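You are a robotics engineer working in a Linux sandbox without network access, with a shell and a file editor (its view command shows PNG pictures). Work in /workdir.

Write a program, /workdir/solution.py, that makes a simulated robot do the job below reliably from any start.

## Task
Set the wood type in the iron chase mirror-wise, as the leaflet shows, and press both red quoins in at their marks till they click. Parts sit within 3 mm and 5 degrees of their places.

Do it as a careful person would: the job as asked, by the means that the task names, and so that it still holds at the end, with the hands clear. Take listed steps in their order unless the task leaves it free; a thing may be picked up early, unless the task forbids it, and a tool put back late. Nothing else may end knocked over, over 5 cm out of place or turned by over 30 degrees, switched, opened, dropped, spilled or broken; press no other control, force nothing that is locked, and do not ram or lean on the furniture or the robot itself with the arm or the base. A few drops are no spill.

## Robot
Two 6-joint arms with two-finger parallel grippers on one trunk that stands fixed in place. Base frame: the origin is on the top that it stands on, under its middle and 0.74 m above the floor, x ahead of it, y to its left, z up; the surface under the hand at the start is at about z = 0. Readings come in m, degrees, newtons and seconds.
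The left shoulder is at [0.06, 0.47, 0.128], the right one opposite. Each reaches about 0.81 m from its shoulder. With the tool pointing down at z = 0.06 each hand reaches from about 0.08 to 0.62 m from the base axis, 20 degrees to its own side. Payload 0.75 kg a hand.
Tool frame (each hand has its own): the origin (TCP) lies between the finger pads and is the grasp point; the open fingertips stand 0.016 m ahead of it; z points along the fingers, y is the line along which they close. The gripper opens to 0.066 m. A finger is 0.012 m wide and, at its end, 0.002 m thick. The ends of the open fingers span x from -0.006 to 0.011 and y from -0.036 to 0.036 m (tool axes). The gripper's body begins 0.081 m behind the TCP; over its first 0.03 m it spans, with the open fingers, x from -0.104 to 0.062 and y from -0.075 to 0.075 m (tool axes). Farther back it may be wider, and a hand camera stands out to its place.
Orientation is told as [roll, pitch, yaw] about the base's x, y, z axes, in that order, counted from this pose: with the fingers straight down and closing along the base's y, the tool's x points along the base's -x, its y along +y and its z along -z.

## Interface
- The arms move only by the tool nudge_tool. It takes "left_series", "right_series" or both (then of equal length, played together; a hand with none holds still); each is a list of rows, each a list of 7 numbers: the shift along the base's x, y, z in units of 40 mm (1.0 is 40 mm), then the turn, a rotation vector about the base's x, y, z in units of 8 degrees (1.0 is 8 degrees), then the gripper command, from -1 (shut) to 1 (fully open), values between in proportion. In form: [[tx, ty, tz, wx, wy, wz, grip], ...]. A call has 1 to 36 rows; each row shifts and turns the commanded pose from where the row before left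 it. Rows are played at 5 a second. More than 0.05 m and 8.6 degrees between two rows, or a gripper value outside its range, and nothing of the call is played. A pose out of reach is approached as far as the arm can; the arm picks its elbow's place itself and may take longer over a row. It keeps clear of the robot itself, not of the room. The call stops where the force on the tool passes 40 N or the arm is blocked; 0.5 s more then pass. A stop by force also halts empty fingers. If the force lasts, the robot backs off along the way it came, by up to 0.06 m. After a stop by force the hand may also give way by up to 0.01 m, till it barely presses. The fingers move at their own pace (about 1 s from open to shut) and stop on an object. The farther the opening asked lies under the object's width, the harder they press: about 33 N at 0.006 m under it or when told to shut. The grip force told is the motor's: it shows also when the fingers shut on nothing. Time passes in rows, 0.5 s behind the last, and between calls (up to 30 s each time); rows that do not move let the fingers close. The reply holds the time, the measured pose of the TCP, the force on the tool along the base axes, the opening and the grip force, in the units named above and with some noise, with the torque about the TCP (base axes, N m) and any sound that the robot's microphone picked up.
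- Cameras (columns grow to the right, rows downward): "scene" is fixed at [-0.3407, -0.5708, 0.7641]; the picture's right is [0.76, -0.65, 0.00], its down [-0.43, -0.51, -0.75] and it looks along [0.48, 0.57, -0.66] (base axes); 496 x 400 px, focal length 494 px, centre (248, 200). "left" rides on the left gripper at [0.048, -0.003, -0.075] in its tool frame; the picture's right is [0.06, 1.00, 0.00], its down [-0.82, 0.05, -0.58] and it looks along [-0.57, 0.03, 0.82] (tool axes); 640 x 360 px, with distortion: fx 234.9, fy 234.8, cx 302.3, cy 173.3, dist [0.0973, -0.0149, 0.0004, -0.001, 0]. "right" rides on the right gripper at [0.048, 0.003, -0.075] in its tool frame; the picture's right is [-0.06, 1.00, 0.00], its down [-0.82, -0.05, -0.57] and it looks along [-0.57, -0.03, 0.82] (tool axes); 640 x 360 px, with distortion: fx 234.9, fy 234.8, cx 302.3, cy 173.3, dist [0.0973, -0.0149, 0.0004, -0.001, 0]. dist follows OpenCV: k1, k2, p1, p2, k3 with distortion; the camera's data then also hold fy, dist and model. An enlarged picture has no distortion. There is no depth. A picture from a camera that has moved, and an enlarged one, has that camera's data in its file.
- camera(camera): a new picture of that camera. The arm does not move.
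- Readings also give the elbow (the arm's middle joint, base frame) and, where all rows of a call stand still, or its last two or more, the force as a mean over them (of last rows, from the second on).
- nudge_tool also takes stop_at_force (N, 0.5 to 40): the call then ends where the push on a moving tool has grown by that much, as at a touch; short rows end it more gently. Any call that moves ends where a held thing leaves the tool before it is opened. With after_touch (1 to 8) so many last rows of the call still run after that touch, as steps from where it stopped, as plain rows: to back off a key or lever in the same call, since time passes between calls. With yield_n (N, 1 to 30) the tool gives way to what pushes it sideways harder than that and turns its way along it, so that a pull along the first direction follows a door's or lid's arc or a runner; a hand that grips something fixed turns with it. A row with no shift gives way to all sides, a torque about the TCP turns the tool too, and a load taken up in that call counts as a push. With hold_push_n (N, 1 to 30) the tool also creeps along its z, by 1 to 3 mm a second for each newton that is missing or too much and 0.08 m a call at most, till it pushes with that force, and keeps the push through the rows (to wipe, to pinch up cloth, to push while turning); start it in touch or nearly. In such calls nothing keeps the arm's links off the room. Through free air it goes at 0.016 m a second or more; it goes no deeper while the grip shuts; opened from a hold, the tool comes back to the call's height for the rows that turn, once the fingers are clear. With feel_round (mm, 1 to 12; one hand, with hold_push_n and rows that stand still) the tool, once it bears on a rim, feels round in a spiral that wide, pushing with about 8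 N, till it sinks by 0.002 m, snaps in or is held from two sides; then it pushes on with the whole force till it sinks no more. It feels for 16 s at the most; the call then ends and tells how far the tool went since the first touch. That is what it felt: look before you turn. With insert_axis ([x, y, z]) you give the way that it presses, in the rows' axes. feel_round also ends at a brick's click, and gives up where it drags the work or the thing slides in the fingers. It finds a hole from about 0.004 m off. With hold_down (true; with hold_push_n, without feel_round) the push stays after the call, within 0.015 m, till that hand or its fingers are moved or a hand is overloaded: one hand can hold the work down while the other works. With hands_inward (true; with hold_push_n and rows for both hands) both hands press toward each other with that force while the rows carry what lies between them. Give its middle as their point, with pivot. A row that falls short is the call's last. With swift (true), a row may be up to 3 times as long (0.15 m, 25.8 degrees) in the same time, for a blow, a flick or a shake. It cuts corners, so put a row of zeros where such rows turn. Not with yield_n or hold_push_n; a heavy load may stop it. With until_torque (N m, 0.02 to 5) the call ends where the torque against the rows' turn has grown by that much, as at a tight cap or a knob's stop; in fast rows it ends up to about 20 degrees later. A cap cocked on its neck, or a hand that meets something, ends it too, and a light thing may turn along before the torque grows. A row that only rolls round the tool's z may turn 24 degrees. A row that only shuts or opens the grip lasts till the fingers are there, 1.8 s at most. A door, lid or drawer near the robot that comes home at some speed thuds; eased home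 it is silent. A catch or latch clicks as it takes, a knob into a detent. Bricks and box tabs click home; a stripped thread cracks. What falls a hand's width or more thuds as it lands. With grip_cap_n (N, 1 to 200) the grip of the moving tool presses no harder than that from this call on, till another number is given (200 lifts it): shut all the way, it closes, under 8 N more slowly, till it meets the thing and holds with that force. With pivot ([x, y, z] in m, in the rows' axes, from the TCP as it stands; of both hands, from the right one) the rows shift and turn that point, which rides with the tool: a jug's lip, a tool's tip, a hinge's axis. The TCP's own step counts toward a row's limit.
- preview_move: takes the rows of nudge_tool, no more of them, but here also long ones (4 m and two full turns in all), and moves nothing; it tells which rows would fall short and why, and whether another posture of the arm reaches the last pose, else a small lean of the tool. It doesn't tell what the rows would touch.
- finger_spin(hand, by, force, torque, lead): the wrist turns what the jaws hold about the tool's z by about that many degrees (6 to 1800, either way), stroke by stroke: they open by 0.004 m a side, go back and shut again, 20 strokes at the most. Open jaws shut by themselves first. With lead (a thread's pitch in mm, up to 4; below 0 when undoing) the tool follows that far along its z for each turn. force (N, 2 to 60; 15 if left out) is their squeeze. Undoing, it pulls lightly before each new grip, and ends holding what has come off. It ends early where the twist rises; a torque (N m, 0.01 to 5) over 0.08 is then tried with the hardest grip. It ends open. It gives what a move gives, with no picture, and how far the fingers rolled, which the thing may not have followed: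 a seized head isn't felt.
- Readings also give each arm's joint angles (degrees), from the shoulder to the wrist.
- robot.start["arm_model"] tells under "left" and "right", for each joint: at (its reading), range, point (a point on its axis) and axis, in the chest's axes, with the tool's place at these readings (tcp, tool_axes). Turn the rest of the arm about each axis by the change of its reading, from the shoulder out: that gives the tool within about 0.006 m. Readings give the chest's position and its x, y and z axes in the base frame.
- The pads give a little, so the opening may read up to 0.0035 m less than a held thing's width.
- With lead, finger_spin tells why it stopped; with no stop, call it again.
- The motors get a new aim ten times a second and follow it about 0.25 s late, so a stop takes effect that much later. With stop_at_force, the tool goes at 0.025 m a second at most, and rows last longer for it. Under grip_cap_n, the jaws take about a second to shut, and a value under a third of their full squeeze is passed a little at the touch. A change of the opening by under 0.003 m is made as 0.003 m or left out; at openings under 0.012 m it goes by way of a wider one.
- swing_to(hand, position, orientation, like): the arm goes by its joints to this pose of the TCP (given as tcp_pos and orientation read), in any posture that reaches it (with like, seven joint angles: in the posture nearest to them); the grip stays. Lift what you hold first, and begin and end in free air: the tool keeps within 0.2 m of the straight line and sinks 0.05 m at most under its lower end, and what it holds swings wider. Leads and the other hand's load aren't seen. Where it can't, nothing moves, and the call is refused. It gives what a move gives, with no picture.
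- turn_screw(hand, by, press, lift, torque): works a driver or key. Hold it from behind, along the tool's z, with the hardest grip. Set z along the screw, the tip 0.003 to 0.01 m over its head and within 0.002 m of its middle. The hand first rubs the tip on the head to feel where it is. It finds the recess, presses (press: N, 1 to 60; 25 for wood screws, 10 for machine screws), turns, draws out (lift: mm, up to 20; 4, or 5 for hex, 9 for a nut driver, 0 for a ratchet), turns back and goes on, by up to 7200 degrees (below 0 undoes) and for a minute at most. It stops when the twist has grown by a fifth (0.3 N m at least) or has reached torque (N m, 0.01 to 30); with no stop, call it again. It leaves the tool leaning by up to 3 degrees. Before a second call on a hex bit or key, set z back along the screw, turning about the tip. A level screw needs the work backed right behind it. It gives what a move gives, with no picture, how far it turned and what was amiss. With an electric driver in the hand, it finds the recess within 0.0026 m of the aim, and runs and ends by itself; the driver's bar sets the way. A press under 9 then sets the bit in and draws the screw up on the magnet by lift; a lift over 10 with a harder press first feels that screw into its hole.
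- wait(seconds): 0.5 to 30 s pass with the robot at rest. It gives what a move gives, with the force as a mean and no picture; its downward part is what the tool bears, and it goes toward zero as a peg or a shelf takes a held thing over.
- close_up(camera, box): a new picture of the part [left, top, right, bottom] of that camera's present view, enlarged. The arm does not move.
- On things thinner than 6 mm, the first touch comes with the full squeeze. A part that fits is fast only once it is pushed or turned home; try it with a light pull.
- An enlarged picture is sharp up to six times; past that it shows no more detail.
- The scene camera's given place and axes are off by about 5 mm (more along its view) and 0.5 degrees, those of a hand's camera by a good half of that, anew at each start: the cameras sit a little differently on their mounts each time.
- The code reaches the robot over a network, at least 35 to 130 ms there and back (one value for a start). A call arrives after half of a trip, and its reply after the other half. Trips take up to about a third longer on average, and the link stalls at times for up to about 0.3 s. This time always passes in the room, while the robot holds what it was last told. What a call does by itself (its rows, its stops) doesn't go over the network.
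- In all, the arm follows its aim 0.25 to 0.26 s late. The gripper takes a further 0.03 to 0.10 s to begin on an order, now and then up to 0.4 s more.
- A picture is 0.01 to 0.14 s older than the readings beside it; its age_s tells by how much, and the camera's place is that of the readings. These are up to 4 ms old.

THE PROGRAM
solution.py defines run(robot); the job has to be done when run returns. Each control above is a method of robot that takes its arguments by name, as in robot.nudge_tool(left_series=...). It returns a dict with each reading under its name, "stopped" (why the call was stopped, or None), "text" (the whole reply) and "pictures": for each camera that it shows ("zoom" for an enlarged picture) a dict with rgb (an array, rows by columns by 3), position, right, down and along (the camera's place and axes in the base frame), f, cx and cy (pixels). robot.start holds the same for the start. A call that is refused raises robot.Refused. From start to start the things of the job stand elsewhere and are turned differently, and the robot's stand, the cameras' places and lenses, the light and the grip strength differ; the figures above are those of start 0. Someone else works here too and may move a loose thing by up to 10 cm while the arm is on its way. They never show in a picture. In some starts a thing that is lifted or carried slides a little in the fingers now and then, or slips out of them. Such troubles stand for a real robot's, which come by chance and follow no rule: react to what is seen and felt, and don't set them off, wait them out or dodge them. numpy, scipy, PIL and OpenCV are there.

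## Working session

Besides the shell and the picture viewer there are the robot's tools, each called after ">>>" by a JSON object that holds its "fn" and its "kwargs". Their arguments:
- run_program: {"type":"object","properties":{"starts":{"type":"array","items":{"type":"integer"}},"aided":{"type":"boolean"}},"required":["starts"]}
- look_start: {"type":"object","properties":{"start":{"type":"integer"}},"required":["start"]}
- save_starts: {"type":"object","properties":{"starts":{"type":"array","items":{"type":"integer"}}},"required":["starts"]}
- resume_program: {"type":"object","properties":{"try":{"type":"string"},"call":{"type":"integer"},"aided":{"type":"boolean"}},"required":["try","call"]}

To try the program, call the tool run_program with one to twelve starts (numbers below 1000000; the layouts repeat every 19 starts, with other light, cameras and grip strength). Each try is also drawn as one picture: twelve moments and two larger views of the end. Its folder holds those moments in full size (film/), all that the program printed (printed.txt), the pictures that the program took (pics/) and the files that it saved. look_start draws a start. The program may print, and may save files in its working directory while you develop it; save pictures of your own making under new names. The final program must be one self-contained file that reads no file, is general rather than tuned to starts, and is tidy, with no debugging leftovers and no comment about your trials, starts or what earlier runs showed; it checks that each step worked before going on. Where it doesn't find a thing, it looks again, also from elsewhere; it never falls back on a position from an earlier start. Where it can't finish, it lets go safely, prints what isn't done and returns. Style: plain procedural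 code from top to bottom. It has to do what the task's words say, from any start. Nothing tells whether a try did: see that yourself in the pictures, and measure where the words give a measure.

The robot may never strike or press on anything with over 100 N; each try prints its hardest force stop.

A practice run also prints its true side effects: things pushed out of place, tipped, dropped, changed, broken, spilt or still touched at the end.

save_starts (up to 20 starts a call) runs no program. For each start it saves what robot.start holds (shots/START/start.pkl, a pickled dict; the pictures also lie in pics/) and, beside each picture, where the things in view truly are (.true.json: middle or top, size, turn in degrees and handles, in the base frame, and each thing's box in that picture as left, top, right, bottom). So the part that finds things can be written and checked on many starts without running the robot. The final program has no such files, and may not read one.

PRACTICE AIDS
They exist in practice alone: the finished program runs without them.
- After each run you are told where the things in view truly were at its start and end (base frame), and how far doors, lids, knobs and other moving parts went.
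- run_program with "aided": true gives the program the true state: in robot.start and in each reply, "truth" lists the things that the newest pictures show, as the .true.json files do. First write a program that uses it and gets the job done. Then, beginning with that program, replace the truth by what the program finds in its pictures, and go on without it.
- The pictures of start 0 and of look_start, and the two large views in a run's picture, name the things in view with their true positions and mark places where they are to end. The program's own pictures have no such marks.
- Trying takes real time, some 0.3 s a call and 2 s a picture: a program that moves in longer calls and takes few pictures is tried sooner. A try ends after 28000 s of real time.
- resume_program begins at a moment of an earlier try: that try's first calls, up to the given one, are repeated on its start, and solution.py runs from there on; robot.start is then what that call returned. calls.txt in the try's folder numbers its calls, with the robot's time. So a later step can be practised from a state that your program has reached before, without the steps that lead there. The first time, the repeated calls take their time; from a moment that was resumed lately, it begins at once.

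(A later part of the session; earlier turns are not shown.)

```bash
cd /workdir; cat src/e_parts.py
```

```text
# ---------------------------------------------------------------- the parts

# Each letter's block width, then the loops of its raised face as seen from above, in tenths of a mm.
LETTERS = {
    '&': (35.7, '94 181 48 199 18 201 -12 199 -42 192 -60 184 -80 169 -98 139 -101 119 -100 99 -94 80 -78 55 '
                '-33 19 -62 -31 -87 -4 -118 19 -164 -29 -143 -46 -125 -63 -102 -100 -159 -197 -47 -198 -33 -177 '
                '-13 -189 15 -199 40 -202 70 -201 99 -194 134 -173 158 -136 165 -87 162 -57 150 -24 136 -3 117 14 '
                '91 31 122 89 128 118 121 152 110 169',
          '53 -34 62 -61 64 -96 61 -121 55 -134 38 -143 23 -144 5 -134 -2 -123',
          '10 145 22 138 23 127 16 103 0 75 -12 91 -16 106 -16 121 -12 136 0 145'),
    'E': (22.4, '98 200 98 -200 -98 -200 -98 -123 2 -123 2 -31 -88 -31 -88 46 2 46 2 122 -93 122 -93 200'),
    'I': (13.8, '55 200 55 -200 -55 -200 -55 200'),
    'K': (33.5, '153 200 153 -200 37 -200 37 -13 -28 -200 -153 -200 -74 18 -140 200 -20 200 37 43 37 200'),
    'N': (32.4, '-148 201 -30 201 -30 10 23 201 148 201 148 -201 30 -201 30 -3 -28 -201 -148 -201'),
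    'O': (30.9, '0 201 -42 199 -71 191 -99 178 -114 166 -127 150 -138 122 -141 87 -141 -87 -138 -122 -127 -150 '
                '-114 -166 -99 -178 -71 -191 -42 -199 0 -201 42 -199 71 -191 99 -178 114 -166 127 -150 138 -122 '
                '141 -87 141 87 138 122 127 150 114 166 99 178 71 191 42 199',
          '0 128 14 125 22 117 26 105 26 -105 22 -117 14 -125 0 -128 -14 -125 -22 -117 -26 -105 -26 105 -22 117 '
          '-14 125'),
    'P': (27.9, '125 201 125 -201 23 -201 23 -42 -35 -42 -60 -37 -83 -28 -102 -12 -116 14 -124 48 -126 83 -121 123 '
                '-113 147 -101 169 -82 185 -59 195 -20 201',
          '23 127 23 31 -3 33 -16 40 -20 49 -23 74 -21 104 -15 118 -8 124'),
    'R': (29.5, '134 201 134 -201 23 -201 23 -18 -1 -20 -11 -23 -18 -37 -18 -201 -125 -201 -125 -38 -121 -23 '
                '-110 -5 -91 9 -110 24 -120 35 -128 53 -133 93 -130 123 -125 148 -117 166 -108 178 -91 190 -63 199 '
                '-38 201',
          '23 126 23 53 -9 54 -17 59 -24 73 -25 98 -21 118 -12 126'),
    'S': (26.3, '20 201 -15 200 -40 197 -76 181 -88 171 -101 150 -110 126 -114 84 -17 84 -17 113 -8 125 1 128 11 127 '
                '20 123 25 114 23 99 13 83 -68 16 -93 -9 -109 -34 -116 -58 -118 -83 -114 -118 -102 -156 -75 -185 '
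                '-52 -195 -33 -200 17 -200 52 -194 75 -184 100 -160 112 -133 116 -113 117 -50 23 -50 22 -106 18 -120 '
                '10 -126 -5 -128 -14 -125 -23 -108 -22 -88 -13 -59 8 -37 85 26 108 58 116 87 116 117 104 155 95 167 '
                '77 184 45 197'),
    'T': (24.8, '-110 201 110 201 110 124 50 124 50 -201 -50 -201 -50 124 -110 124')}
BEVEL, TYPE_LENGTH, SHOULDER, TYPE_HEIGHT = 0.6, 42.0, 20.0, 23.0


def new_kind(name, colour, size, solids, marks, half_turns, bevel=BEVEL):
    """A kind of part; it looks the same after a half turn about each of the given axes."""
    half = np.array(size) / 2
    middle = shift(z=half[2])
    outline = rect(-half[0], half[0], -half[1], half[1])
    return new_model(solids, marks, bevel, colour == 'grey', name=name, colour=colour, size=np.array(size),
                     middle=middle, box=prism(outline, 0, size[2])[0],
                     corners=np.array([(x, y, z) for x, y in outline for z in (0, size[2])]),
                     turns=[np.eye(4)] + [middle @ turn(axis * np.pi) @ inv(middle) for axis in half_turns])


def plain_kind(name, colour, width, length, height):
    solid, edges = prism(rect(-width / 2, width / 2, -length / 2, length / 2), 0, height)
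    return new_kind(name, colour, (width, length, height), [solid], marks_on(np.concatenate(edges), 1), (Z, X, Y),
                    0.28 if colour == 'grey' else BEVEL)


def letter_kind(letter):
    width, *loops = LETTERS[letter]
    loops = [np.array(loop.split(), float).reshape(-1, 2) / 10 for loop in loops]
    face = np.concatenate([prism(loop, 0, TYPE_HEIGHT + BEVEL)[1][0] for loop in loops])
    face[:, 2] = Z
    hull = cv2.approxPolyDP(cv2.convexHull(loops[0].astype(np.float32)), 0.3, True)[:, 0]
    body = plain_kind(letter, 'wood', width, TYPE_LENGTH, SHOULDER)
    return new_kind('letter ' + letter, 'wood', (width, TYPE_LENGTH, TYPE_HEIGHT),
                    body.solids + [prism(hull, SHOULDER, TYPE_HEIGHT)[0]], np.r_[body.marks, marks_on(face, 1)],
                    [Z] * (letter in 'IO'))


def quoin_kind():
    profile = [(-6.4, 0), (6.4, 0), (8, 6), (8, 21), (7, 22), (-7, 22), (-8, 21), (-8, 6)]
    solid, edges = prism(profile, -22, 22, turn(X * np.pi / 2))
    return new_kind('quoin', 'red', (16, 44, 22), [solid], marks_on(np.concatenate(edges), 1), [Z], 0)


TYPE = {letter: letter_kind(letter) for letter in LETTERS}
WIDE, NARROW = (plain_kind(name + ' spacer', 'grey', width, TYPE_LENGTH, 16)
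                for name, width in (('wide', 25.5), ('narrow', 16.3)))
THIN, THICK = (plain_kind(name + ' reglet', 'wood', 171.8, width, 16)
               for name, width in (('thin', 8.4), ('thick', 12.6)))
QUOIN = quoin_kind()
KINDS = [*TYPE.values(), WIDE, NARROW, THIN, THICK, QUOIN]

# The rows of the forme from left to right, as the leaflet shows them from above.
FIRST_ROW = [TYPE['&'], WIDE, *(TYPE[letter] for letter in 'STOP')]
SECOND_ROW = [NARROW, *(TYPE[letter] for letter in 'STNIRP')]


def middle_of(kind, pose):
    return (pose @ kind.middle)[:3, 3]


def grounded(kind, pose, level=0):
    """The pose moved up or down till the part touches this level."""
    return shift(z=level - apply(pose, kind.corners)[:, 2].min()) @ pose


def ways_to_lie(kind, tumbled):
    """The part standing on the origin: upright, and on those other faces that come into question."""
    turns = [0 * Y] + [Y * np.pi / 2] * (tumbled or kind is QUOIN)
    if tumbled:
        turns += [X * np.pi / 2] + [Y * np.pi] * (len(kind.turns) < 4)
        turns += [-Y * np.pi / 2, -X * np.pi / 2] * (len(kind.turns) < 2)
    return [grounded(kind, turn(vector) @ inv(kind.middle)) for vector in turns]


def looseness(kind, pose, level, height, tilt, yaw):
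    """How far a part's pose may be off, told in the base's axes about the part's middle."""
    return carried(inv(pose) @ shift(*middle_of(kind, pose)), sigmas(level, level, height, tilt, tilt, yaw))


def fit_part(view, kind, guess, spread, others=(), reach=3.0):
    """Fits a part, seeking its edges up to reach (mm) from where they are guessed."""
    scale = view.focal[0] / np.linalg.norm(middle_of(kind, guess) - view.camera[:3, 3])
    found = fit(view, kind, guess, spread, np.geomspace(max(4, reach * scale), max(2, 0.6 * scale), 4).round(), others)
    found.kind = kind
    return found


# ---------------------------------------------------------------- what else stands on the table

def column(radius, low, high, T):
    angles = np.arange(8) * np.pi / 4
    return prism(np.c_[np.cos(angles), np.sin(angles)] * radius * 1.05, low, high, T)[0]


def leaflet_model():
    sheet = turn(Y * 30 * DEG) @ turn(-Y * np.pi / 2) @ turn(-Z * np.pi / 2)
    edges = np.concatenate([prism(outline, -1, 0, sheet)[1][0] for outline in (
        rect(-210, 210, 0, 297), [(-196, 26), (-83, 13), (-74, 87), (-185, 99)],
        [(-61, 38), (54, 26), (61, 100), (-53, 112)], rect(73, 196, 22, 106))])
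    tent = prism([(0, 0), (297, 0), (148, 257)], -210, 210, turn(X * np.pi / 2))[0]
    return new_model([], marks_on(edges, 4), tent=tent)


LEAFLET = leaflet_model()
TRUNK = [column(43, 0, 50, np.eye(4)), column(24, 0, 500, shift(z=24) @ turn(-Y * 14 * DEG))] + [
    column(radius, 0, height, shift(60, y)) for y in (470, -470) for radius, height in ((96, 22), (62, 170))]


def grown(solids, margin):
    return [solid + (0, 0, 0, margin) for solid in solids]


def find_leaflet(job):
    """Fits the leaflet, which stands behind the chase, in the views that show most of it."""
    guess = upright(job.chase[0, 3] + 240, job.chase[1, 3], 0, 0)
    views = sorted(job.views, key=lambda view: -len(visible_marks(view, LEAFLET, guess)))
    best = max((search(view, LEAFLET, guess, sigmas(16, 35, 1.5, 0.2, 0.5, 6), 8) for view in views[:6]), key=merit)
    job.leaflet = (moved(best.pose, LEAFLET.tent) if best.share > 0.5
                   else prism(rect(-10, 300, -300, 300), 0, 260, guess)[0])


def solids_of(parts):
    return [moved(part.pose, part.kind.box) for part in parts]


def part_points(kind):
    x, y = (np.linspace(-size / 2, size / 2, int(size / 12) + 2) for size in kind.size[:2])
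    return np.stack(np.meshgrid(x, y, (0, kind.size[2])), -1).reshape(-1, 3)


def overlap(part, other):
    """Whether two parts would take up the same room."""
    return any((apply(inv(b.pose) @ a.pose, a.kind.middle[:3, 3] + (part_points(a.kind) - a.kind.middle[:3, 3])
                      * (1 - 6 / a.kind.size)) @ b.kind.box[:, :3].T < b.kind.box[:, 3]).all(1).any()
               for a, b in ((part, other), (other, part)))


def fixtures(job):
    return TRUNK + [job.leaflet] + [moved(job.chase, solid) for solid in CHASE.solids]


# ---------------------------------------------------------------- finding the parts

PLANE = 12          # the height at which pictures are laid flat, above what the parts lie on


def bare(view, points, solids):
    """Which of these points the view shows with none of the solids before or behind them."""
    eye = view.camera[:3, 3]
    return ~hidden(eye + (points - eye) * (eye[2] / (eye[2] - points[:, 2:])), eye, solids)


def patches(view, known, level):
    """What a view shows on this level that is neither bare ground nor one of the known solids."""
    eye = view.camera[:3, 3]
    box = (max(eye[0] - 260, -34), min(eye[0] + 260, 620), max(eye[1] - 260, -620), min(eye[1] + 260, 620))
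    image, seen = from_above(view, box, level + PLANE, 1)
    if seen.sum() < 5000:
        return []
    inner = cv2.erode(seen.astype(np.uint8), np.ones((9, 9))) > 0
    image = np.log(image + 8)
    image -= np.median(image[seen], axis=0)
    light = image.mean(2)
    warmth = image[..., 0] - image[..., 2]
    ground = cv2.medianBlur(np.clip(np.where(seen, light, 0) * 100 + 128, 0, 255).astype(np.uint8), 71) / 100 - 1.28
    masks = {'warm': seen & (warmth > 0.26) & (light > -1.7),
             'grey': cv2.erode(np.uint8(seen & (abs(warmth) < 0.13) & (light > ground + 0.12)), np.ones((7, 7))) > 0}
    result = []
    for colour, mask in masks.items():
        points = np.c_[box[0] + columns, box[2] + rows, np.full(len(rows), level + PLANE)]
        free = bare(view, points, known)
        mask[rows[~free], columns[~free]] = False
        count, labels = cv2.connectedComponents(cv2.dilate(mask.astype(np.uint8), np.ones((9, 9))))
        for label in range(1, count):
            own = free & (labels[rows, columns] == label)
            if own.sum() < 60 or np.ptp(points[own], axis=0).max() > (100 if colour == 'grey' else 260):
                continue
            red, green, blue = image[rows[own], columns[own]].mean(0)
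            cut = (~inner[labels == label]).mean()
            result.append(Record(view=view, points=points[own], size=own.sum(),
                                 colour=colour if colour == 'grey' else 'red' if red + blue > 2 * green + 0.35 else 'wood',
                                 rank=np.hypot(*(points[own].mean(0) - eye)[:2]) + 150 * (cut > 0) + 400 * cut
                                 + 1000 * (colour == 'grey')))
    return result


def match(view, kinds, points, level, fallen, others):
    """Fits of those kinds and poses of a part, lying on this level, that suit the picture round the given points.

    The fallen kind may lie on any of its faces.
    """
    eye, middle = view.camera[:3, 3], np.round(points.mean(0))
    spots = cv2.convexHull(np.round((points - middle)[:, :2] / 2).clip(-99, 99).astype(np.int32) + 100)
    spots = 2 * (np.argwhere(cv2.fillConvexPoly(np.zeros((200, 200), np.uint8), spots, 1))[:, ::-1] - 100)
    size = abs(spots).max() + 110
    image, seen = from_above(view, (middle[0] - size, middle[0] + size, middle[1] - size, middle[1] + size),
                             level + PLANE, 1)
    maps = np.where(seen, edge_maps(image, 2.5) - 0.4, 0)
    guesses = []
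    for kind in kinds:
        sparse = Record(**{**vars(kind), 'marks': kind.marks[::3]})
        for rest in ways_to_lie(kind, kind is fallen):
            tries = []
            for yaw in np.arange(0, 2 * np.pi, 6 / kind.size.max()):
                T = upright(middle[0], middle[1], level, yaw) @ rest
                marks = visible_marks(view, sparse, T)
                ends = apply(T, np.stack([marks[:, 0], marks[:, 0] + marks[:, 1]])) - eye
                flat = (eye + ends * (level + PLANE - eye[2]) / ends[..., 2:] - middle)[..., :2]
                u, v = (np.round(flat[0]).astype(int) + spots[:, None] + size).clip(0, 2 * size - 1).transpose(2, 0, 1)
                scores = maps[direction_index((flat[1] - flat[0])[:, ::-1] * (1, -1)), v, u].sum(1)
                tries.append((scores.max(), yaw, shift(*spots[scores.argmax()]) @ T))
            _, yaw, _ = best = max(tries, key=lambda one: one[0])
            reverse = max((one for one in tries if np.cos(one[1] - yaw) < 0), key=lambda one: one[0])
            guesses += [(score, kind, T) for score, _, T in (best, reverse)]
    guesses.sort(key=lambda guess: -guess[0])
    return sorted((fit_part(view, kind, T, looseness(kind, T, 2.5, 2, 0.5, 4), others)
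                   for rank, (_, kind, T) in enumerate(guesses) if rank < 10 or kind is fallen), key=merit)


def convincing(view, found):
    """Whether a fit lies on enough edges and, for a spacer, on a light grey face."""
    if found.share < 0.55 or found.hits < 1.2 * found.kind.size[:2].sum():
        return False
    if found.kind.colour != 'grey':
        return True
    middle = middle_of(found.kind, found.pose)
    face, table = (np.log(np.median(image[seen], axis=0) + 8) if seen.any() else np.zeros(3) for image, seen in (
        from_above(view, (middle[0] - half, middle[0] + half, middle[1] - half, middle[1] + half),
                   apply(found.pose, found.kind.corners)[:, 2].max(), half / 12) for half in (6, 60)))
    return (face - table).mean() > 0.05 and np.ptp(face - table) < 0.13


def recognise(job, views, points, kinds, level, fallen):
    """The part that best explains what several views show at one spot, or None."""
    others = solids_of(job.parts)
    best, rivals = Record(merit=0), {}
    for guess in [found for view in views[:2] for found in match(view, kinds, points, level, fallen, others)[-4:]]:
        kind, pose = guess.kind, grounded(guess.kind, guess.pose, level)
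        fits = [fit_part(view, kind, pose, looseness(kind, pose, 2.5, 1.5, 0.5, 2), others, 4) for view in views]
        total = sum(map(merit, fits))
        rivals[kind.name] = max(total, rivals.get(kind.name, total))
        good = [found for view, found in zip(views, fits) if convincing(view, found)]
        if good and total > best.merit:
            part = Record(kind=kind, pose=grounded(kind, good[0].pose, level), sure=False, slot=None,
                          merit=total, rivals=rivals)
            best = best if any(overlap(part, other) for other in job.parts) else part
    return best if best.merit > 0 else None


def find_parts(job, views, fallen=None, level=0):
    """Adds the parts, not yet known, that these views show on the table; or a fallen one on the chase's floor."""
    known = [moved(job.chase, solid) for solid in SURROUNDS] if level else grown(fixtures(job), 9)
    waiting = sorted((patch for view in views for patch in patches(view, known, level)
                      if not level or patch.colour == fallen.colour), key=lambda patch: patch.rank)
    while True:
        for patch in waiting:
            patch.points = patch.points[bare(patch.view, patch.points, grown(solids_of(job.parts), 7))]
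        waiting = [patch for patch in waiting if len(patch.points) >= max(60, 0.25 * patch.size)]
        if not waiting:
            return
        first = waiting[0]
        alike = [first] + [patch for patch in waiting[1:] if patch.colour == first.colour
                           and np.linalg.norm(patch.points - first.points.mean(0), axis=1).min() < 14][:2]
        points = np.concatenate([patch.points for patch in alike])
        long = np.ptp(points, axis=0).max() > 60
        kinds = [kind for kind in KINDS if kind.colour == first.colour and (long or kind.size[0] < 60)]
        part = recognise(job, [patch.view for patch in alike], points, [fallen] if level else kinds, level, fallen)
        if part:
            job.parts.append(part)
        else:
            for patch in alike[:2]:
                patch.points = patch.points[:0]
```

```bash
cd /workdir; cat src/f_plan.py src/g_hand.py
```

```text
# ---------------------------------------------------------------- planning

HOVER = 45          # how far above its grip the hand comes and goes
FINGER_POINTS = np.array([(x, y, z) for z in (0, 5, 10, 16, 23, 32, 45, 60)
                          for x in np.linspace(-5 - 0.36 * z, 5 + 0.2 * z, 3) for y in (0.1 * z, 2 + 0.45 * z)]
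                         + [(27, 24, 61), (-32, 36, 75), (18, 30, 84)])
BODY_POINTS = np.array([(x, y * side, z) for side in (1, -1) for x, y, z in (
    (62, 21, 79), (75, 21, 98), (75, 21, 140), (25, 75, 97), (-35, 75, 97), (25, 75, 130), (-35, 75, 130),
    (-72, 45, 97), (-108, 18, 97), (-108, 18, 135), (30, 35, 190), (-30, 35, 190), (30, 30, 250), (-30, 30, 250))])


def hand_points(opening):
    finger = FINGER_POINTS + Y * opening / 2
    return np.r_[finger, finger * (1, -1, 1), BODY_POINTS]


def stacked(solids):
    return np.array([np.resize(solid, (10, 4)) for solid in solids])


def clearance(points, solids):
    """For each point, how far it is from the nearest of the stacked solids at least."""
    return (solids[..., :3] @ points.T - solids[..., 3:]).max(1).min(0)


def room_without(job, part):
    """The solids that the hand has to keep off while it deals with this part."""
    return stacked(solids_of(other for other in job.parts if other is not part) + grown([job.leaflet], 8)
                   + [moved(job.chase, solid) for solid in CHASE.solids] + grown(TRUNK, 10))


def hand_room(hand, opening, room):
    points = apply(hand, hand_points(opening))
    body = len(BODY_POINTS)
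    gaps = clearance(points, room)
    return min(gaps[:-body].min(), gaps[-body:].min() - 7, points[-body:, 2].min() - 7)


def trunk_room(hand, opening):
    return clearance(apply(hand, hand_points(opening)), stacked(TRUNK)).min()


def awkwardness(arm, hand):
    """How badly a pose suits the arm; infinite where it is out of reach."""
    q = joints_to(arm, shift(z=HOVER) @ hand)
    if np.any((q < LOWEST + 4 * DEG) | (q > HIGHEST - 5 * DEG)):
        return np.inf
    _, _, elbow, _, pitch, roll = q / DEG
    excess = np.array([(55 - elbow) / 12, (35 - pitch) / 12, (pitch - 105) / 8, (abs(roll) - 145) / 12,
                       tilt_of(hand) / DEG / 22])
    return (excess.clip(0) ** 2).sum()


def cost_at(arm, hand, opening, room):
    cost = awkwardness(arm, hand)
    if cost == np.inf:
        return cost
    gap = hand_room(hand, opening, room)
    return cost + (max(0, 11 - gap) / 4) ** 2 if gap > 1 else np.inf


def route(job, arm, goal):
    """The stops of a way through free air to the goal, drawn in and lifted as far as need be."""
    room = room_without(job, arm.load and arm.load.part)

    def gap(hand):
        gaps = [hand_room(hand, arm.opening if arm.load is None else arm.width, room)]
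        if arm.load:
            points = apply(hand @ inv(arm.load.grip), part_points(arm.load.part.kind))
            gaps += [clearance(points, room).min(), points[:, 2].min()]
        return min(gaps)

    def drawn_in(hand, reach, lift):
        line = (hand[:3, 3] - arm.shoulder) * (1, 1, 0)
        radius = np.linalg.norm(line)
        return shift(*line * (np.clip(radius, 240, reach) / radius - 1) + Z * lift) @ hand

    enough = min(9, gap(arm.hand) - 1, gap(goal) - 1)
    best = (-np.inf, [goal])
    for detour in (None, (480, 25), (400, 25), (320, 25), (400, 80), (280, 80)):
        stops = [drawn_in(hand, *detour) for hand in (arm.hand, goal) if detour] + [goal]
        if all(within_reach(arm, stop) for stop in stops):
            hands = [hand_at(arm, q) for start, end in zip([arm.hand] + stops, stops)
                     for q in path(arm, start, end, 70)]
            least = min(gap(hand) if trunk_room(hand, arm.width) > 30 or apart(hand, goal)[0] < 90
                        or apart(hand, arm.hand)[0] < 90 else 0 for hand in hands)
            if least >= enough:
                return stops
            best = max(best, (least, stops), key=lambda one: one[0])
    return best[1]


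def travel(job, arm, goal):
    for other in job.arms:
        if other is not arm and apart(other.hand, station(other, *REST))[0] > 30:
            for stop in route(job, other, station(other, *REST)):
                move(other, stop, 200)
    for stop in route(job, arm, goal):
        move(arm, stop, 120 if arm.load else 200)


def allowed(arm, hand, opening):
    """Whether the robot, which keeps clear of itself, lets the hand go there."""
    if trunk_room(hand, opening) > 40:
        return True
    line = (hand[:3, 3] - arm.shoulder) * (1, 1, 0)
    stops = [shift(*line * (300 / np.linalg.norm(line) - 1) + Z * 90) @ hand, shift(z=HOVER) @ hand, hand]
    aims = [tool_at(arm, q) for start, end in zip([arm.hand] + stops, stops) for q in path(arm, start, end, 500)]
    rows = [row[:6] + [2 * opening / OPEN - 1] for row in rows_for(arm, aims, 10)]
    return 'short' not in arm.robot.preview_move(**{arm.name + '_series': rows})['text']


def span(kind, grip):
    """The part's width between the jaws."""
    return abs(grip[:3, 1]) @ kind.size


def open_for(kind, grip):
    return min(span(kind, grip) + 14, OPEN)


def setting_grips(kind):
    """The grips (the hand in the part's frame) with which a part can go into the chase."""
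    height = 14 if kind is QUOIN else 11 if kind is THICK else kind.size[2] / 2 - 0.5
    leans = (0, 10, -10) + (20, -20) * (kind is not QUOIN and kind is not THICK)
    return [shift(z=height + 0.04 * abs(lean)) @ turn(Z * yaw) @ turn(Y * lean * DEG)
            for yaw in (0, np.pi) for lean in leans]


def moving_grips(kind, pose, depth):
    """The grips, this far below its top at the most, with which a part can be lifted from wherever it lies."""
    grips = []
    up = pose[2, :3]
    for jaws in np.r_[np.eye(3), -np.eye(3)]:
        if abs(jaws) @ kind.size < 50 and abs(jaws @ up) < 0.6:
            level = np.eye(4)
            level[:3, 0] = np.cross(jaws, up) / np.linalg.norm(np.cross(jaws, up))
            level[:3, 1:3] = np.c_[jaws, np.cross(level[:3, 0], jaws)]
            half = abs(level[:3, 2]) @ kind.size / 2
            level[:3, 3] = kind.middle[:3, 3] + level[:3, 2] * max(half - depth, 7.5 - half, 0)
            grips += [level @ turn(Y * lean * DEG) for lean in (0, 15, -15, -27, 38, -36, 47)]
    return grips


def uprightness(kind, pose):
    """The part's pose, told in that one of its like-looking ways which stands most upright."""
    return max((pose @ half for half in kind.turns), key=lambda T: round(T[2, 2], 3))


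def free_rests(job, kind, room, count, up):
    """Poses on free table in which a part could be put down, each with a cost for being cramped.

    The part either keeps this one of its directions up, or is turned a quarter toward upright.
    """
    faces = [turn(axis * np.pi / 2) for axis in (0 * X, X, -X, Y, -Y, 2 * Y)]
    now = max(faces, key=lambda face: face[2, :3] @ up)
    faces = [grounded(kind, face @ inv(kind.middle)) for face in faces
             if face is now or 0.5 < face[2, 2] - now[2, 2] < 1.5]
    points = part_points(kind)
    for _ in range(12 * count):
        x, y, yaw = job.dice.uniform(30, 480), job.dice.normal(0, 170), job.dice.uniform(-np.pi, np.pi)
        pose = upright(x, y, 0, yaw) @ faces[job.dice.integers(len(faces))]
        corners = apply(pose, points)
        gap = clearance(corners, room).min()
        if gap > 12 and corners[:, 0].min() > 0 and abs(y) < 450:
            yield pose, (max(0, 28 - gap) / 10) ** 2
            count -= 1
            if not count:
                return


def endings_for(job, kind, place):
    """The arms and grips that can hold a part at this place in the chase, the best first."""
    outside = stacked(grown([job.leaflet], 15) + grown(TRUNK, 32))
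    endings = []
    for arm in job.arms:
        for grip in setting_grips(kind):
            hand = job.chase @ place @ grip
            cost = cost_at(arm, hand, span(kind, grip) + 5, outside) + awkwardness(arm, hand)
            endings += [(cost, arm, grip, half) for half in kind.turns[:2]]
    return sorted(endings, key=lambda ending: ending[0])


def plan(job, part, place):
    """The next step for a part: an arm, a grip, and a pose on the table unless it goes straight to its place."""
    kind = part.kind
    part.pose = uprightness(kind, part.pose)
    room = room_without(job, part)
    endings = endings_for(job, kind, place)

    def straight_in(pose, ask):
        best = Record(cost=np.inf)
        for cost, arm, grip, half in endings if pose[2, 2] > 0.98 else ():
            if cost < best.cost:
                hand, opening = pose @ half @ grip, open_for(kind, grip)
                cost += cost_at(arm, hand, opening, room)
                if cost < best.cost and (allowed(arm, hand, opening) if ask else trunk_room(hand, opening) > 32):
                    best = Record(cost=cost, arm=arm, grip=grip, opening=opening, half=half, rest=None)
        return best

    def outlook(pose):
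        if pose[2, 2] > 0.98:
            return min(straight_in(pose, False).cost, 25 + abs(pose[1, 3]) / 40)
        righting = [cost_at(arm, pose @ grip, open_for(kind, grip), room) for grip in moving_grips(kind, pose, 13)
                    if tilt_of(grip) < tilt_of(pose) - 25 * DEG for arm in job.arms]
        return 32 - 20 * pose[2, 2] + min(righting + [18])

    best = straight_in(part.pose, True)
    if best.cost < 6:
        return best
    for spare, depth, brush in ((14, 13, 0), (7, 8, 0), (5, 7, 2)):
        picks = [(cost_at(arm, part.pose @ grip, span(kind, grip) + spare, room - (0, 0, 0, brush)), arm, grip)
                 for arm in job.arms for grip in moving_grips(kind, part.pose, depth)]
        picks = [(cost, arm, grip) for cost, arm, grip in sorted(picks, key=lambda pick: pick[0])
                 if cost < np.inf and allowed(arm, part.pose @ grip, span(kind, grip) + spare)]
        rests = [(cramp + 5 + outlook(pose), pose)
                 for pose, cramp in free_rests(job, kind, room, 400 * bool(picks), part.pose[2, :3])]
        for ahead, pose in sorted(rests, key=lambda rest: rest[0]):
            for cost, arm, grip in picks:
                if cost + ahead >= best.cost:
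                    break
                put = way_down(arm, kind, grip, pose, room)
                if cost + ahead + put.cost < best.cost:
                    best = Record(cost=cost + ahead + put.cost, arm=arm, grip=grip, opening=span(kind, grip) + spare,
                                  half=np.eye(4), rest=put)
        if best.cost < np.inf:
            return best
    raise Trouble('no hand can get at the %s' % kind.name)


def way_down(arm, kind, grip, pose, room):
    """How to let go of a part so that it comes to lie in this pose; it may tip the last few degrees."""
    best = Record(cost=np.inf)
    lean = np.arctan2(-(pose @ grip)[2, 0], (pose @ grip)[2, 2]) / DEG
    if abs((pose @ grip)[2, 1]) > 0.1:
        return best
    for tip in (0, 8, 15) if abs(lean) > 30 else (0,):
        if -40 < lean - tip * np.sign(lean) < 52:
            release = grounded(kind, pose @ grip @ turn(-Y * tip * np.sign(lean) * DEG) @ inv(grip))
            hand, opening = release @ grip, open_for(kind, grip)
            cost = cost_at(arm, hand, opening, room) + (tip / 10) ** 2
            if cost < best.cost and trunk_room(hand, opening) > 32:
                best = Record(cost=cost, pose=pose, release=release)
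    return best


# ---------------------------------------------------------------- handling

def around(kind, pose, margin):
    return apply(pose, kind.corners + margin * np.sign(kind.corners - kind.middle[:3, 3]) * (1, 1, 0.3))


def in_the_way(job, part):
    """The solids that may hide a part."""
    return solids_of(other for other in job.parts if other is not part) + [moved(job.chase, solid)
                                                                          for solid in CHASE.solids]


def nearest_like(kind, pose, expected):
    return min((pose @ half for half in kind.turns), key=lambda T: apart(T, expected)[1])


def lose(job, part):
    """Notes that a part has gone from its place, so that it is sought round there."""
    job.parts = [other for other in job.parts if other is not part]
    job.lost.append(Record(kind=part.kind, spot=middle_of(part.kind, part.pose)))
    if part.slot:
        part.slot.part = None


def identify(job, arm, part):
    """Makes sure, from close by, what the part is and how it lies; returns its pose as this arm sees it."""
    find_parts(job, [look(arm)])
    kind, level = part.kind, apply(part.pose, part.kind.corners)[:, 2].min()
    view, others = look(arm, around(kind, part.pose, 16)), in_the_way(job, part)
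    found = fit_part(view, kind, part.pose, looseness(kind, part.pose, 3, 2.5, 0.6, 3), others, 4)
    if not part.sure or found.share < 0.7:
        fallen = kind if kind is QUOIN or part.pose[2, 2] < 0.9 or part.sure else None
        kinds = [other for other in KINDS if other.colour == kind.colour and (other.size[0] > 60) == (kind.size[0] > 60)
                 and (other is kind or part.pose[2, 2] > 0.9)]
        points = middle_of(kind, part.pose) + [x * part.pose[:3, 0] * max(1, kind.size[0] / 40) + y * part.pose[:3, 1]
                                               + z * part.pose[:3, 2] for x in (-9, 9) for y in (-9, 9) for z in (-9, 9)]
        found = max(match(view, kinds, points, level, fallen, others) + [found], key=merit)
    note('identify', part, found, view)
    if found.share < 0.55 or found.hits < 1.2 * found.kind.size[:2].sum():
        lose(job, part)
        raise Trouble('the %s is not where it was' % kind.name)
    seen = nearest_like(found.kind, found.pose, part.pose)
    distance, angle = apart(seen @ found.kind.middle, part.pose @ kind.middle)
    part.kind, part.pose, part.sure = found.kind, grounded(found.kind, seen, level), True
    job.parts = [other for other in job.parts if other is part or other.slot or not overlap(part, other)]
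    if found.kind is not kind or distance > 9 or angle > 8 * DEG:
        raise Trouble('the %s lies otherwise than thought' % found.kind.name)
    return seen


def check_grip(job, arm):
    """Measures how the held part sits between the fingers; tells whether it could be made out."""
    kind, grip = arm.load.part.kind, arm.load.grip
    if arm.width < span(kind, grip) - 4:
        raise Trouble('the %s has slipped out' % kind.name)
    long = kind.size[0] > 60
    view = look(arm, None if long else around(kind, arm.hand @ inv(grip), 8))
    spread = carried(grip, sigmas(1.5, 0.4, 0.15 if long else 1.5, 0.6, 1.5, 0.6))
    found = fit_part(view, kind, view.hand @ inv(grip), spread, reach=2.5)
    if found.share < 0.72:
        starts = [view.hand @ shift(x, 0, z) @ turn(Y * pitch * DEG) @ inv(grip)
                  for x in (-4, 0, 4) for z in ((0,) if long else (0, -4)) for pitch in range(-24, 25, 8)]
        other = max((fit_part(view, kind, T, 1.5 * spread) for T in starts), key=merit)
        found = other if merit(other) > merit(found) + 15 else found
    note('grip', arm.load.part, found, view)
    if found.share > 0.45:
        arm.load.grip = inv(found.pose) @ view.hand
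    return found.share > 0.45


def pick_up(job, part, step):
    kind, arm, grip = part.kind, step.arm, step.grip
    arm.opening = OPEN
    hover = shift(z=HOVER) @ part.pose @ grip
    lookout = shift(z=20) @ hover @ shift(x=50)
    long = kind.size[0] > 60 and cost_at(arm, shift(z=-30) @ lookout, OPEN, room_without(job, part)) < 30
    travel(job, arm, lookout if long else hover)
    count = len(job.parts)
    seen = identify(job, arm, part)
    if len(job.parts) > count and hand_room(seen @ grip, step.opening, room_without(job, part)) < 1:
        raise Trouble('something has come to lie beside the %s' % kind.name)
    arm.opening = step.opening
    move(arm, shift(z=20) @ seen @ grip, 80)
    view = look(arm, around(kind, seen, 7) if kind.size[0] < 60 else None)
    found = fit_part(view, kind, seen, looseness(kind, seen, 1, 1, 0.3, 0.5), in_the_way(job, part), 2.5)
    note('second', part, found, view)
    if found.share < 0.45:
        raise Trouble('the %s is no longer below the hand' % kind.name)
    settle(arm, found.pose @ grip, 1.3, 50)
    grip = inv(found.pose) @ arm.hand
    set_jaws(arm, 0)
    if abs(arm.width + 1 - span(kind, grip)) > 3:
        raise Trouble('the jaws have missed the %s' % kind.name)
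    square = max(np.r_[np.eye(3), -np.eye(3)], key=lambda axis: axis @ grip[:3, 1])
    grip[:3, :3] = turn(np.cross(grip[:3, 1], square))[:3, :3] @ grip[:3, :3]
    grip[:3, 3] -= square * (square @ (grip - kind.middle)[:3, 3])
    arm.load = Record(part=part, grip=grip)
    move(arm, shift(z=HOVER) @ arm.hand, 60)
    check_grip(job, arm)


def let_go(arm, pose, gap):
    """Stops pressing, opens the jaws by this gap and rises from the part, which is left in this pose."""
    part = arm.load.part
    ease_off(arm, 1.5)
    opening = max(span(part.kind, arm.load.grip) + gap, 12.5)
    part.pose, arm.load = pose, None
    set_jaws(arm, opening)
    move(arm, shift(z=HOVER) @ arm.hand, 40)


def put_down(job, arm, rest):
    part = arm.load.part
    travel(job, arm, shift(z=HOVER) @ rest.release @ arm.load.grip)
    part.pose = arm.hand @ inv(arm.load.grip)
    find_parts(job, [look(arm)])
    if clearance(apply(rest.pose, part_points(part.kind)), room_without(job, part)).min() < 8:
        raise Trouble('the place for the %s is taken' % part.kind.name)
    check_grip(job, arm)
    hand = rest.release @ arm.load.grip
    move(arm, shift(z=6) @ hand, 60)
    move(arm, shift(z=-1.5) @ hand, 20, (0, 0, -1.5))
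    let_go(arm, shift(*(arm.hand - hand)[:2, 3]) @ rest.pose, 12)
```

```bash
cd /workdir; cat src/h_set.py src/i_run.py
```

```text
# ---------------------------------------------------------------- work in the chase

def see_chase(job, view):
    """The chase's pose as this view shows it, which takes up what error is left in the arm's readings."""
    if view.arm.load:
        view.arm.load.part.pose = view.hand @ inv(view.arm.load.grip)
    spread = carried(inv(job.chase) @ view.hand, sigmas(2.5, 2.5, 2.5, 0.6, 0.6, 0.6))
    found = fit(view, CHASE, job.chase, spread, (12, 6, 3, 2), solids_of(job.parts))
    note('chase', None, found, view)
    return found.pose if found.share > 0.4 else job.chase


def standing(kind, place):
    """A place in the chase, set right for a part that stands flat on its floor and between its walls."""
    return upright(place[0, 3], place[1, 3] * (kind.size[0] < 60), 0, heading(place))


def measure(job, view, chase, part, guesses):
    """Finds a part standing on the chase's floor near one of these places; tells whether it is there."""
    kind = part.kind
    others = [moved(chase @ inv(job.chase), solid) for solid in in_the_way(job, part)]
    found = max((fit_part(view, kind, chase @ guess, looseness(kind, guess, 1.5, 0.4, 0.4, 1.5), others, 2)
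                 for guess in guesses), key=merit)
    place = inv(chase) @ found.pose
    note('place', part, found, view, place)
    if found.share < 0.55 or place[2, 3] > 2.5 or tilt_of(place) > 3 * DEG:
        return False
    part.pose = job.chase @ standing(kind, place)
    return True


def place_of(job, part):
    return inv(job.chase) @ part.pose


def shortfall(job, slot):
    """How far the slot's part has yet to go toward the far wall."""
    return (slot.home - place_of(job, slot.part))[0, 3]


def measure_close(job, arm, part):
    """Measures a part in the chase from right above it."""
    place = place_of(job, part)
    chase = see_chase(job, look(arm))
    view = look(arm, around(part.kind, chase @ place, 10) if part.kind.size[0] < 60 else None)
    return (measure(job, view, chase, part, [shift(x) @ place for x in (0, -3, 3)])
            or measure(job, view, chase, part, [shift(x, y) @ place @ turn(Z * yaw * DEG * 42 / part.kind.size.max())
                                                for x in (-8, -4, 0, 4) for y in (-6, -2, 2) for yaw in (-10, 0, 10)]))


def inspect(job, slots):
    """Measures where the parts of these slots lie, from above and if need be from close by."""
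    if not slots:
        return
    x = np.mean([slot.home[0, 3] for slot in slots])
    room = room_without(job, None)
    hands = [job.chase @ shift(x, 0, 125) @ turn(X * lean * DEG) @ turn(Z * np.pi) for lean in (0, 12, -12)]
    _, arm, hand = min(((cost_at(arm, shift(z=-HOVER) @ hand, OPEN, room) + 0.1 * k, arm, hand)
                        for arm in job.arms for k, hand in enumerate(hands)), key=lambda way: way[0])
    arm.opening = OPEN
    travel(job, arm, hand)
    view = look(arm, apply(job.chase, [(x - 65, -112, WALL), (x - 65, 112, WALL), (x + 65, 0, WALL)]))
    chase = see_chase(job, view)
    for slot in slots:
        part = slot.part
        guesses = [shift(x) @ place_of(job, part) for x in np.arange(shortfall(job, slot), -slot.short - 9, -3)]
        if not measure(job, view, chase, part, guesses):
            _, arm, grip, _ = endings_for(job, part.kind, place_of(job, part))[0]
            arm.opening = OPEN
            travel(job, arm, shift(z=HOVER) @ part.pose @ grip)
            if not measure_close(job, arm, part):
                lose(job, part)


def way_in(job, slot):
    """The pose in which a slot's part is set down, and how far to the right of it it first comes down."""
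    def corners(slots):
        return np.concatenate([apply(place_of(job, other.part), other.kind.corners) for other in slots if other.part])

    start, gap = shift(x=-slot.short) @ slot.home, slot.gap
    if slot.kind is THIN:
        start[0, 3] = corners(slot.after)[:, 0].min() - slot.short - THIN.size[1] / 2
    elif slot.after:
        gap += np.clip(apply(start, slot.kind.corners)[:, 1].max() - corners(slot.after)[:, 1].min(), 0, 12)
    return start, gap


def press_part(arm, chase, pose, force):
    """Brings the held part to a pose in the chase and presses; gives the pose that it has got to."""
    move(arm, chase @ pose @ arm.load.grip, 20, chase[:3, :3] @ force)
    return inv(chase) @ arm.hand @ inv(arm.load.grip)


def set_down(job, arm, slot):
    """Brings the held part down on the chase's floor, against what lies to its left."""
    start, gap = way_in(job, slot)
    left = apply(start, slot.kind.corners)[:, 1].max()
    tilted = shift(y=left) @ turn(-X * slot.tilt) @ shift(y=-left) @ start
    for _ in range(3):
        travel(job, arm, job.chase @ shift(0, -gap, 35) @ tilted @ arm.load.grip)
        if not check_grip(job, arm):
            raise Trouble('the %s cannot be made out in the hand' % slot.kind.name)
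        chase = see_chase(job, look(arm))
        settle(arm, chase @ shift(0, -gap, 19 if slot.tilt else 24) @ tilted @ arm.load.grip)
        low, weight = shift(0, -gap, slot.low) @ tilted, 2 * bool(slot.tilt)
        if slot.tilt:
            place = press_part(arm, chase, shift(z=6) @ low, (0, 0, 0))
            trace('near', inv(tilted) @ place)
            place = press_part(arm, chase, low, (slot.lean, 0, -weight))
        else:
            settle(arm, chase @ low @ arm.load.grip, 1.2, 40)
            place = inv(chase) @ arm.hand @ inv(arm.load.grip)
        trace('low', inv(tilted) @ place)
        aside = 0.5
        for force in (3.5, 6, 8.5):
            for pose in [shift(z=slot.low) @ tilted] * (force < 4) + [start]:
                down = 3 if pose is start else weight
                place = press_part(arm, chase, shift(y=aside) @ pose, (slot.lean, force, -down))
                aside = np.clip(place[1, 3] - pose[1, 3], -3, 7)
                trace('down' if pose is start else 'left', inv(start) @ place)
            if place[2, 3] < 4.5:
                return chase
        move(arm, arm.hand, 30, (0, 0, 0))
        move(arm, shift(z=30) @ arm.hand, 30)
    raise Trouble('the %s does not go down into its place' % slot.kind.name)


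def press_home(arm):
    """Presses the held quoin down, harder and harder; tells whether it clicked."""
    for force in (7, 11, 15, 19, 23, 26, 29, 32):
        before = len(arm.sounds)
        move(arm, arm.hand, 20, -force * Z)
        trace('press %d' % force, inv(job_chase(arm)) @ arm.hand @ inv(arm.load.grip), arm)
        if 'snap' in arm.sounds[before:]:
            return True
    return False


def insert(job, arm, slot):
    part = arm.load.part
    chase = set_down(job, arm, slot)
    if part.kind is QUOIN and not press_home(arm):
        raise Trouble('the quoin does not click')
    before = len(arm.sounds)
    let_go(arm, job.chase @ standing(part.kind, inv(chase) @ arm.hand @ inv(arm.load.grip)), 4)
    set_jaws(arm, OPEN)
    if 'pop' in arm.sounds[before:]:
        raise Trouble('the quoin has come loose again')
    if not measure_close(job, arm, part) and part.kind is not QUOIN:
        lose(job, part)
        raise Trouble('the %s is not where it was set down' % part.kind.name)
    slot.part, part.slot = part, slot


def push_home(job, slots):
    """Pushes parts toward the far wall with the tips of the shut fingers, leaning so that they lie flat on them."""
    fingers = [turn(-Y * 24 * DEG) @ shift(x=-2) @ turn(Z * yaw) for yaw in (np.pi / 2, -np.pi / 2)]
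    outside = stacked(grown([job.leaflet], 15) + grown(TRUNK, 25))
    places = [place_of(job, slot.part) for slot in slots]
    behind = [shift(place[0, 3] - slot.kind.size[1] / 2 - 5, place[1, 3]) for slot, place in zip(slots, places)]
    _, arm, tips = min(((sum(cost_at(arm, job.chase @ spot @ tips, 0, outside) for spot in behind), arm, tips)
                        for arm in job.arms for tips in fingers), key=lambda way: way[0])
    arm.opening = OPEN
    travel(job, arm, job.chase @ shift(z=50) @ behind[len(slots) // 2] @ tips)
    chase = see_chase(job, look(arm))
    set_jaws(arm, 0)
    for slot, spot in zip(slots, behind):
        first, last = (12.5, 8.5) if slot.kind is THICK else (6, 5.5)
        home = shift(slot.home[0, 3] - slot.kind.size[1] / 2, spot[1, 3], last)
        move(arm, chase @ shift(z=30) @ spot @ tips, 60)
        settle(arm, chase @ shift(z=first) @ spot @ tips, 2, 40)
        move(arm, chase @ home @ tips, 20, chase[:3, 0] * 4.5)
        trace('push ' + slot.kind.name, inv(home) @ inv(chase) @ arm.hand @ inv(tips))
        move(arm, shift(*chase[:3, :3] @ (-5, 0, 1)) @ arm.hand, 30, (0, 0, 0))
        trace('back', inv(home) @ inv(chase) @ arm.hand @ inv(tips))
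        move(arm, shift(*chase[:3, :3] @ (-6, 0, 22)) @ arm.hand, 50)
    move(arm, shift(z=30) @ arm.hand, 60)


# ---------------------------------------------------------------- the job

def new_slot(kind, home, after, short, low, tilt=0, gap=3.5, lean=0):
    """Where a part belongs in the chase, and how it goes in after those of the given slots.

    It comes down this much short of its place and a gap to the right of it, till its left end is this
    low over the floor. Tilted (degrees), it rests with its right end on the rim while it slides left.
    It leans (N) on what lies beyond it.
    """
    return Record(kind=kind, home=home, after=after, short=short, low=low, tilt=tilt * DEG, gap=gap, lean=lean,
                  part=None, tries=0)


def new_row(kinds, far, short):
    left, slots = BREADTH, []
    for kind in kinds:
        home = upright(far - TYPE_LENGTH / 2, left - 0.25 - kind.size[0] / 2, 0, -np.pi / 2)
        slots.append(new_slot(kind, home, slots[-1:], short, 14 if len(slots) == len(kinds) - 1 else 2.5))
        left -= kind.size[0] + 0.25
    return slots


def new_stages():
    """The slots in the leaflet's order, in groups that are filled and then pushed home together."""
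    first, thin, second, thick, quoins = DEPTH - np.cumsum([0, TYPE_LENGTH, THIN.size[1], TYPE_LENGTH, THICK.size[1]])
    row = new_row(FIRST_ROW, first, 6.5)
    groups = (row + [new_slot(THIN, upright((thin + second) / 2, 0, 0, -np.pi / 2), row, 9, 0, 3.3, 6)],
              new_row(SECOND_ROW, second, 9),
              [new_slot(THICK, upright((thick + quoins) / 2, 0, 0, -np.pi / 2), [], 6.3, 0, 3.3, 6, 1)],
              [new_slot(QUOIN, shift((quoins - DEPTH) / 2, y), [], 0, 2, 6.5, 3.5, 1) for y in (MARK, -MARK)])
    return [Record(slots=slots, pushes=3, measured=True) for slots in groups]


def look_round(job, spot):
    """Wide views of the table round this spot."""
    arm = min(job.arms, key=lambda arm: np.linalg.norm((spot - arm.shoulder)[:2]))
    line = spot - arm.shoulder
    bearing, radius = -arm.side * np.arctan2(line[1], line[0]) / DEG, np.hypot(*line[:2])
    views = []
    for roll, aside, short in ((0, 0, 0), (90, 0, 0), (-90, 0, 0), (0, 0, 90), (45, -70, -30), (-45, 70, -30)):
        distance = np.clip(radius - short, 190, 480)
        hand = station(arm, bearing + aside / distance / DEG, distance, 170, roll)
        if cost_at(arm, shift(z=-HOVER) @ hand, OPEN, room_without(job, None)) < 20 and trunk_room(hand, OPEN) > 40:
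            arm.opening = OPEN
            travel(job, arm, hand)
            views.append(look(arm))
    return views


def choose(job, slot):
    """A loose part that is of the slot's kind, or else the likeliest to be; looks for more where there is none."""
    kind = slot.kind
    while job.lost:
        lost = job.lost.pop()
        views = look_round(job, lost.spot)
        for level in (0, FLOOR):
            find_parts(job, views, lost.kind, level)
    while True:
        loose = [part for part in job.parts if part.slot is None and part.kind.colour == kind.colour]
        fitting = [part for part in loose if part.kind is kind]
        if fitting:
            return min(fitting, key=lambda part: apart(part.pose, job.chase @ slot.home)[0])
        doubtful = [part for part in loose if not part.sure and part.rivals.get(kind.name, 0) > 0.6 * part.merit]
        if doubtful:
            part = max(doubtful, key=lambda part: part.rivals[kind.name] / part.merit)
            part.kind = kind
            return part
        if not job.surveys:
            raise Trouble('the %s is nowhere to be seen' % kind.name)
        aside = job.surveys.pop()
        for arm in job.arms:
            arm.opening = OPEN
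            travel(job, arm, station(arm, *REST))
            find_parts(job, survey(arm, aside), kind)


def recover(job):
    """Leaves both hands empty and in free air."""
    for arm in job.arms:
        load = arm.load
        if load and arm.width < span(load.part.kind, load.grip) - 4:
            load.part.pose, arm.load = arm.hand @ inv(load.grip), None
            lose(job, load.part)
        if arm.load is None and 1 < arm.width < 50 and arm.opening == 0:
            set_jaws(arm, arm.width + 6)
        if arm.hand[2, 3] < 55:
            move(arm, shift(z=60 - arm.hand[2, 3]) @ arm.hand, 40)
        if arm.load:
            kind, room = load.part.kind, room_without(job, load.part)
            rests = [way_down(arm, kind, load.grip, pose, room) for pose, _ in
                     free_rests(job, kind, room, 400, load.grip[:3, 2])]
            rest = min(rests, key=lambda rest: rest.cost)
            if rest.cost == np.inf:
                raise Trouble('there is no room to put the %s down' % kind.name)
            put_down(job, arm, rest)


def stands_ready(job, part, slot):
    """Whether a loose part already stands in the chase as it would after being set down there."""
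    place = nearest_like(part.kind, place_of(job, part), slot.home)
    x, y, z = (place - slot.home)[:3, 3]
    return -slot.short - 9 < x < 3 and abs(y) < 10 and abs(z) < 3 and apart(place, slot.home)[1] < 10 * DEG


def fill(job, slot):
    """Brings a part for this slot one step nearer to it."""
    part = choose(job, slot)
    if part.kind is not QUOIN and stands_ready(job, part, slot):
        part.pose = job.chase @ standing(part.kind, nearest_like(part.kind, place_of(job, part), slot.home))
        slot.part, part.slot = part, slot
        inspect(job, [slot])
        return
    step = plan(job, part, way_in(job, slot)[0])
    tell(part, step)
    part.pose = part.pose @ step.half
    pick_up(job, part, step)
    if step.rest:
        put_down(job, step.arm, step.rest)
    else:
        insert(job, step.arm, slot)


def next_step(job):
    """Does the first thing that is missing; tells whether there was any that is still worth trying."""
    for stage in job.stages:
        for slot in stage.slots:
            if slot.part is None:
                slot.tries += 1
                if slot.tries <= 12:
                    fill(job, slot)
                return slot.tries <= 12
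        if not stage.measured:
            inspect(job, stage.slots)
            stage.measured = True
            return True
        short = [slot for slot in stage.slots if slot.kind is not QUOIN and shortfall(job, slot) > 2]
        if short and stage.pushes:
            stage.measured, stage.pushes = False, stage.pushes - 1
            push_home(job, stage.slots[-1:] if stage.slots[-1].kind is THIN else short)
            for slot in short:
                slot.part.pose = shift(*job.chase[:3, 0] * shortfall(job, slot)) @ slot.part.pose
            return True
    return False


def get_bearings(job):
    """Finds the chase, the leaflet and the parts, and how the cameras and the joints err."""
    for arm in job.arms:
        calibrate_camera(arm)
    for aside in (0, 8, -8):
        for arm in job.arms:
            job.views += survey(arm, aside)
        if find_chase(job):
            break
    else:
        raise Trouble('the chase is not to be seen')
    for arm in job.arms:
        calibrate_arm(job, arm)
    find_leaflet(job)
    find_parts(job, job.views)


def set_forme(job):
    """Works on while there is something to do; after any trouble it empties its hands and takes stock anew."""
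    for _ in range(120):
        try:
            recover(job)
            if not next_step(job):
                return
        except Trouble as trouble:
            job.trouble = trouble


def wind_up(job):
    """Empties the hands, takes a last look at the forme and draws the arms back."""
    for _ in range(3):
        try:
            recover(job)
            for stage in job.stages:
                inspect(job, [slot for slot in stage.slots if slot.part])
            for arm in job.arms:
                travel(job, arm, station(arm, *REST))
            return
        except Trouble as trouble:
            job.trouble = trouble


def faults(job):
    """What the forme still lacks."""
    result = []
    for slot in (slot for stage in job.stages for slot in stage.slots):
        distance, angle = apart(place_of(job, slot.part), slot.home) if slot.part else (np.inf, 0)
        if distance > 3 or angle > 5 * DEG:
            result.append('the %s is not in its place' % slot.kind.name)
    locked = job.sounds.count('snap') - job.sounds.count('pop')
    return result + ['%d of the 2 quoins clicked home' % locked] * (locked < 2)


def run(robot):
    sounds = []
    job = Record(arms=[new_arm(robot, 'left', 1, sounds), new_arm(robot, 'right', -1, sounds)], sounds=sounds,
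                 views=[], sightings=[], parts=[], lost=[], stages=new_stages(), surveys=[-5, 5],
                 dice=np.random.default_rng(0), trouble=None)
    try:
        get_bearings(job)
    except Trouble as trouble:
        print('Not done, no part is set: %s.' % trouble)
        return
    set_forme(job)
    wind_up(job)
    if faults(job):
        print('Not done: %s. The last trouble: %s.' % ('; '.join(faults(job)), job.trouble))
    else:
        print('The forme is set, and both quoins have clicked home.')
```

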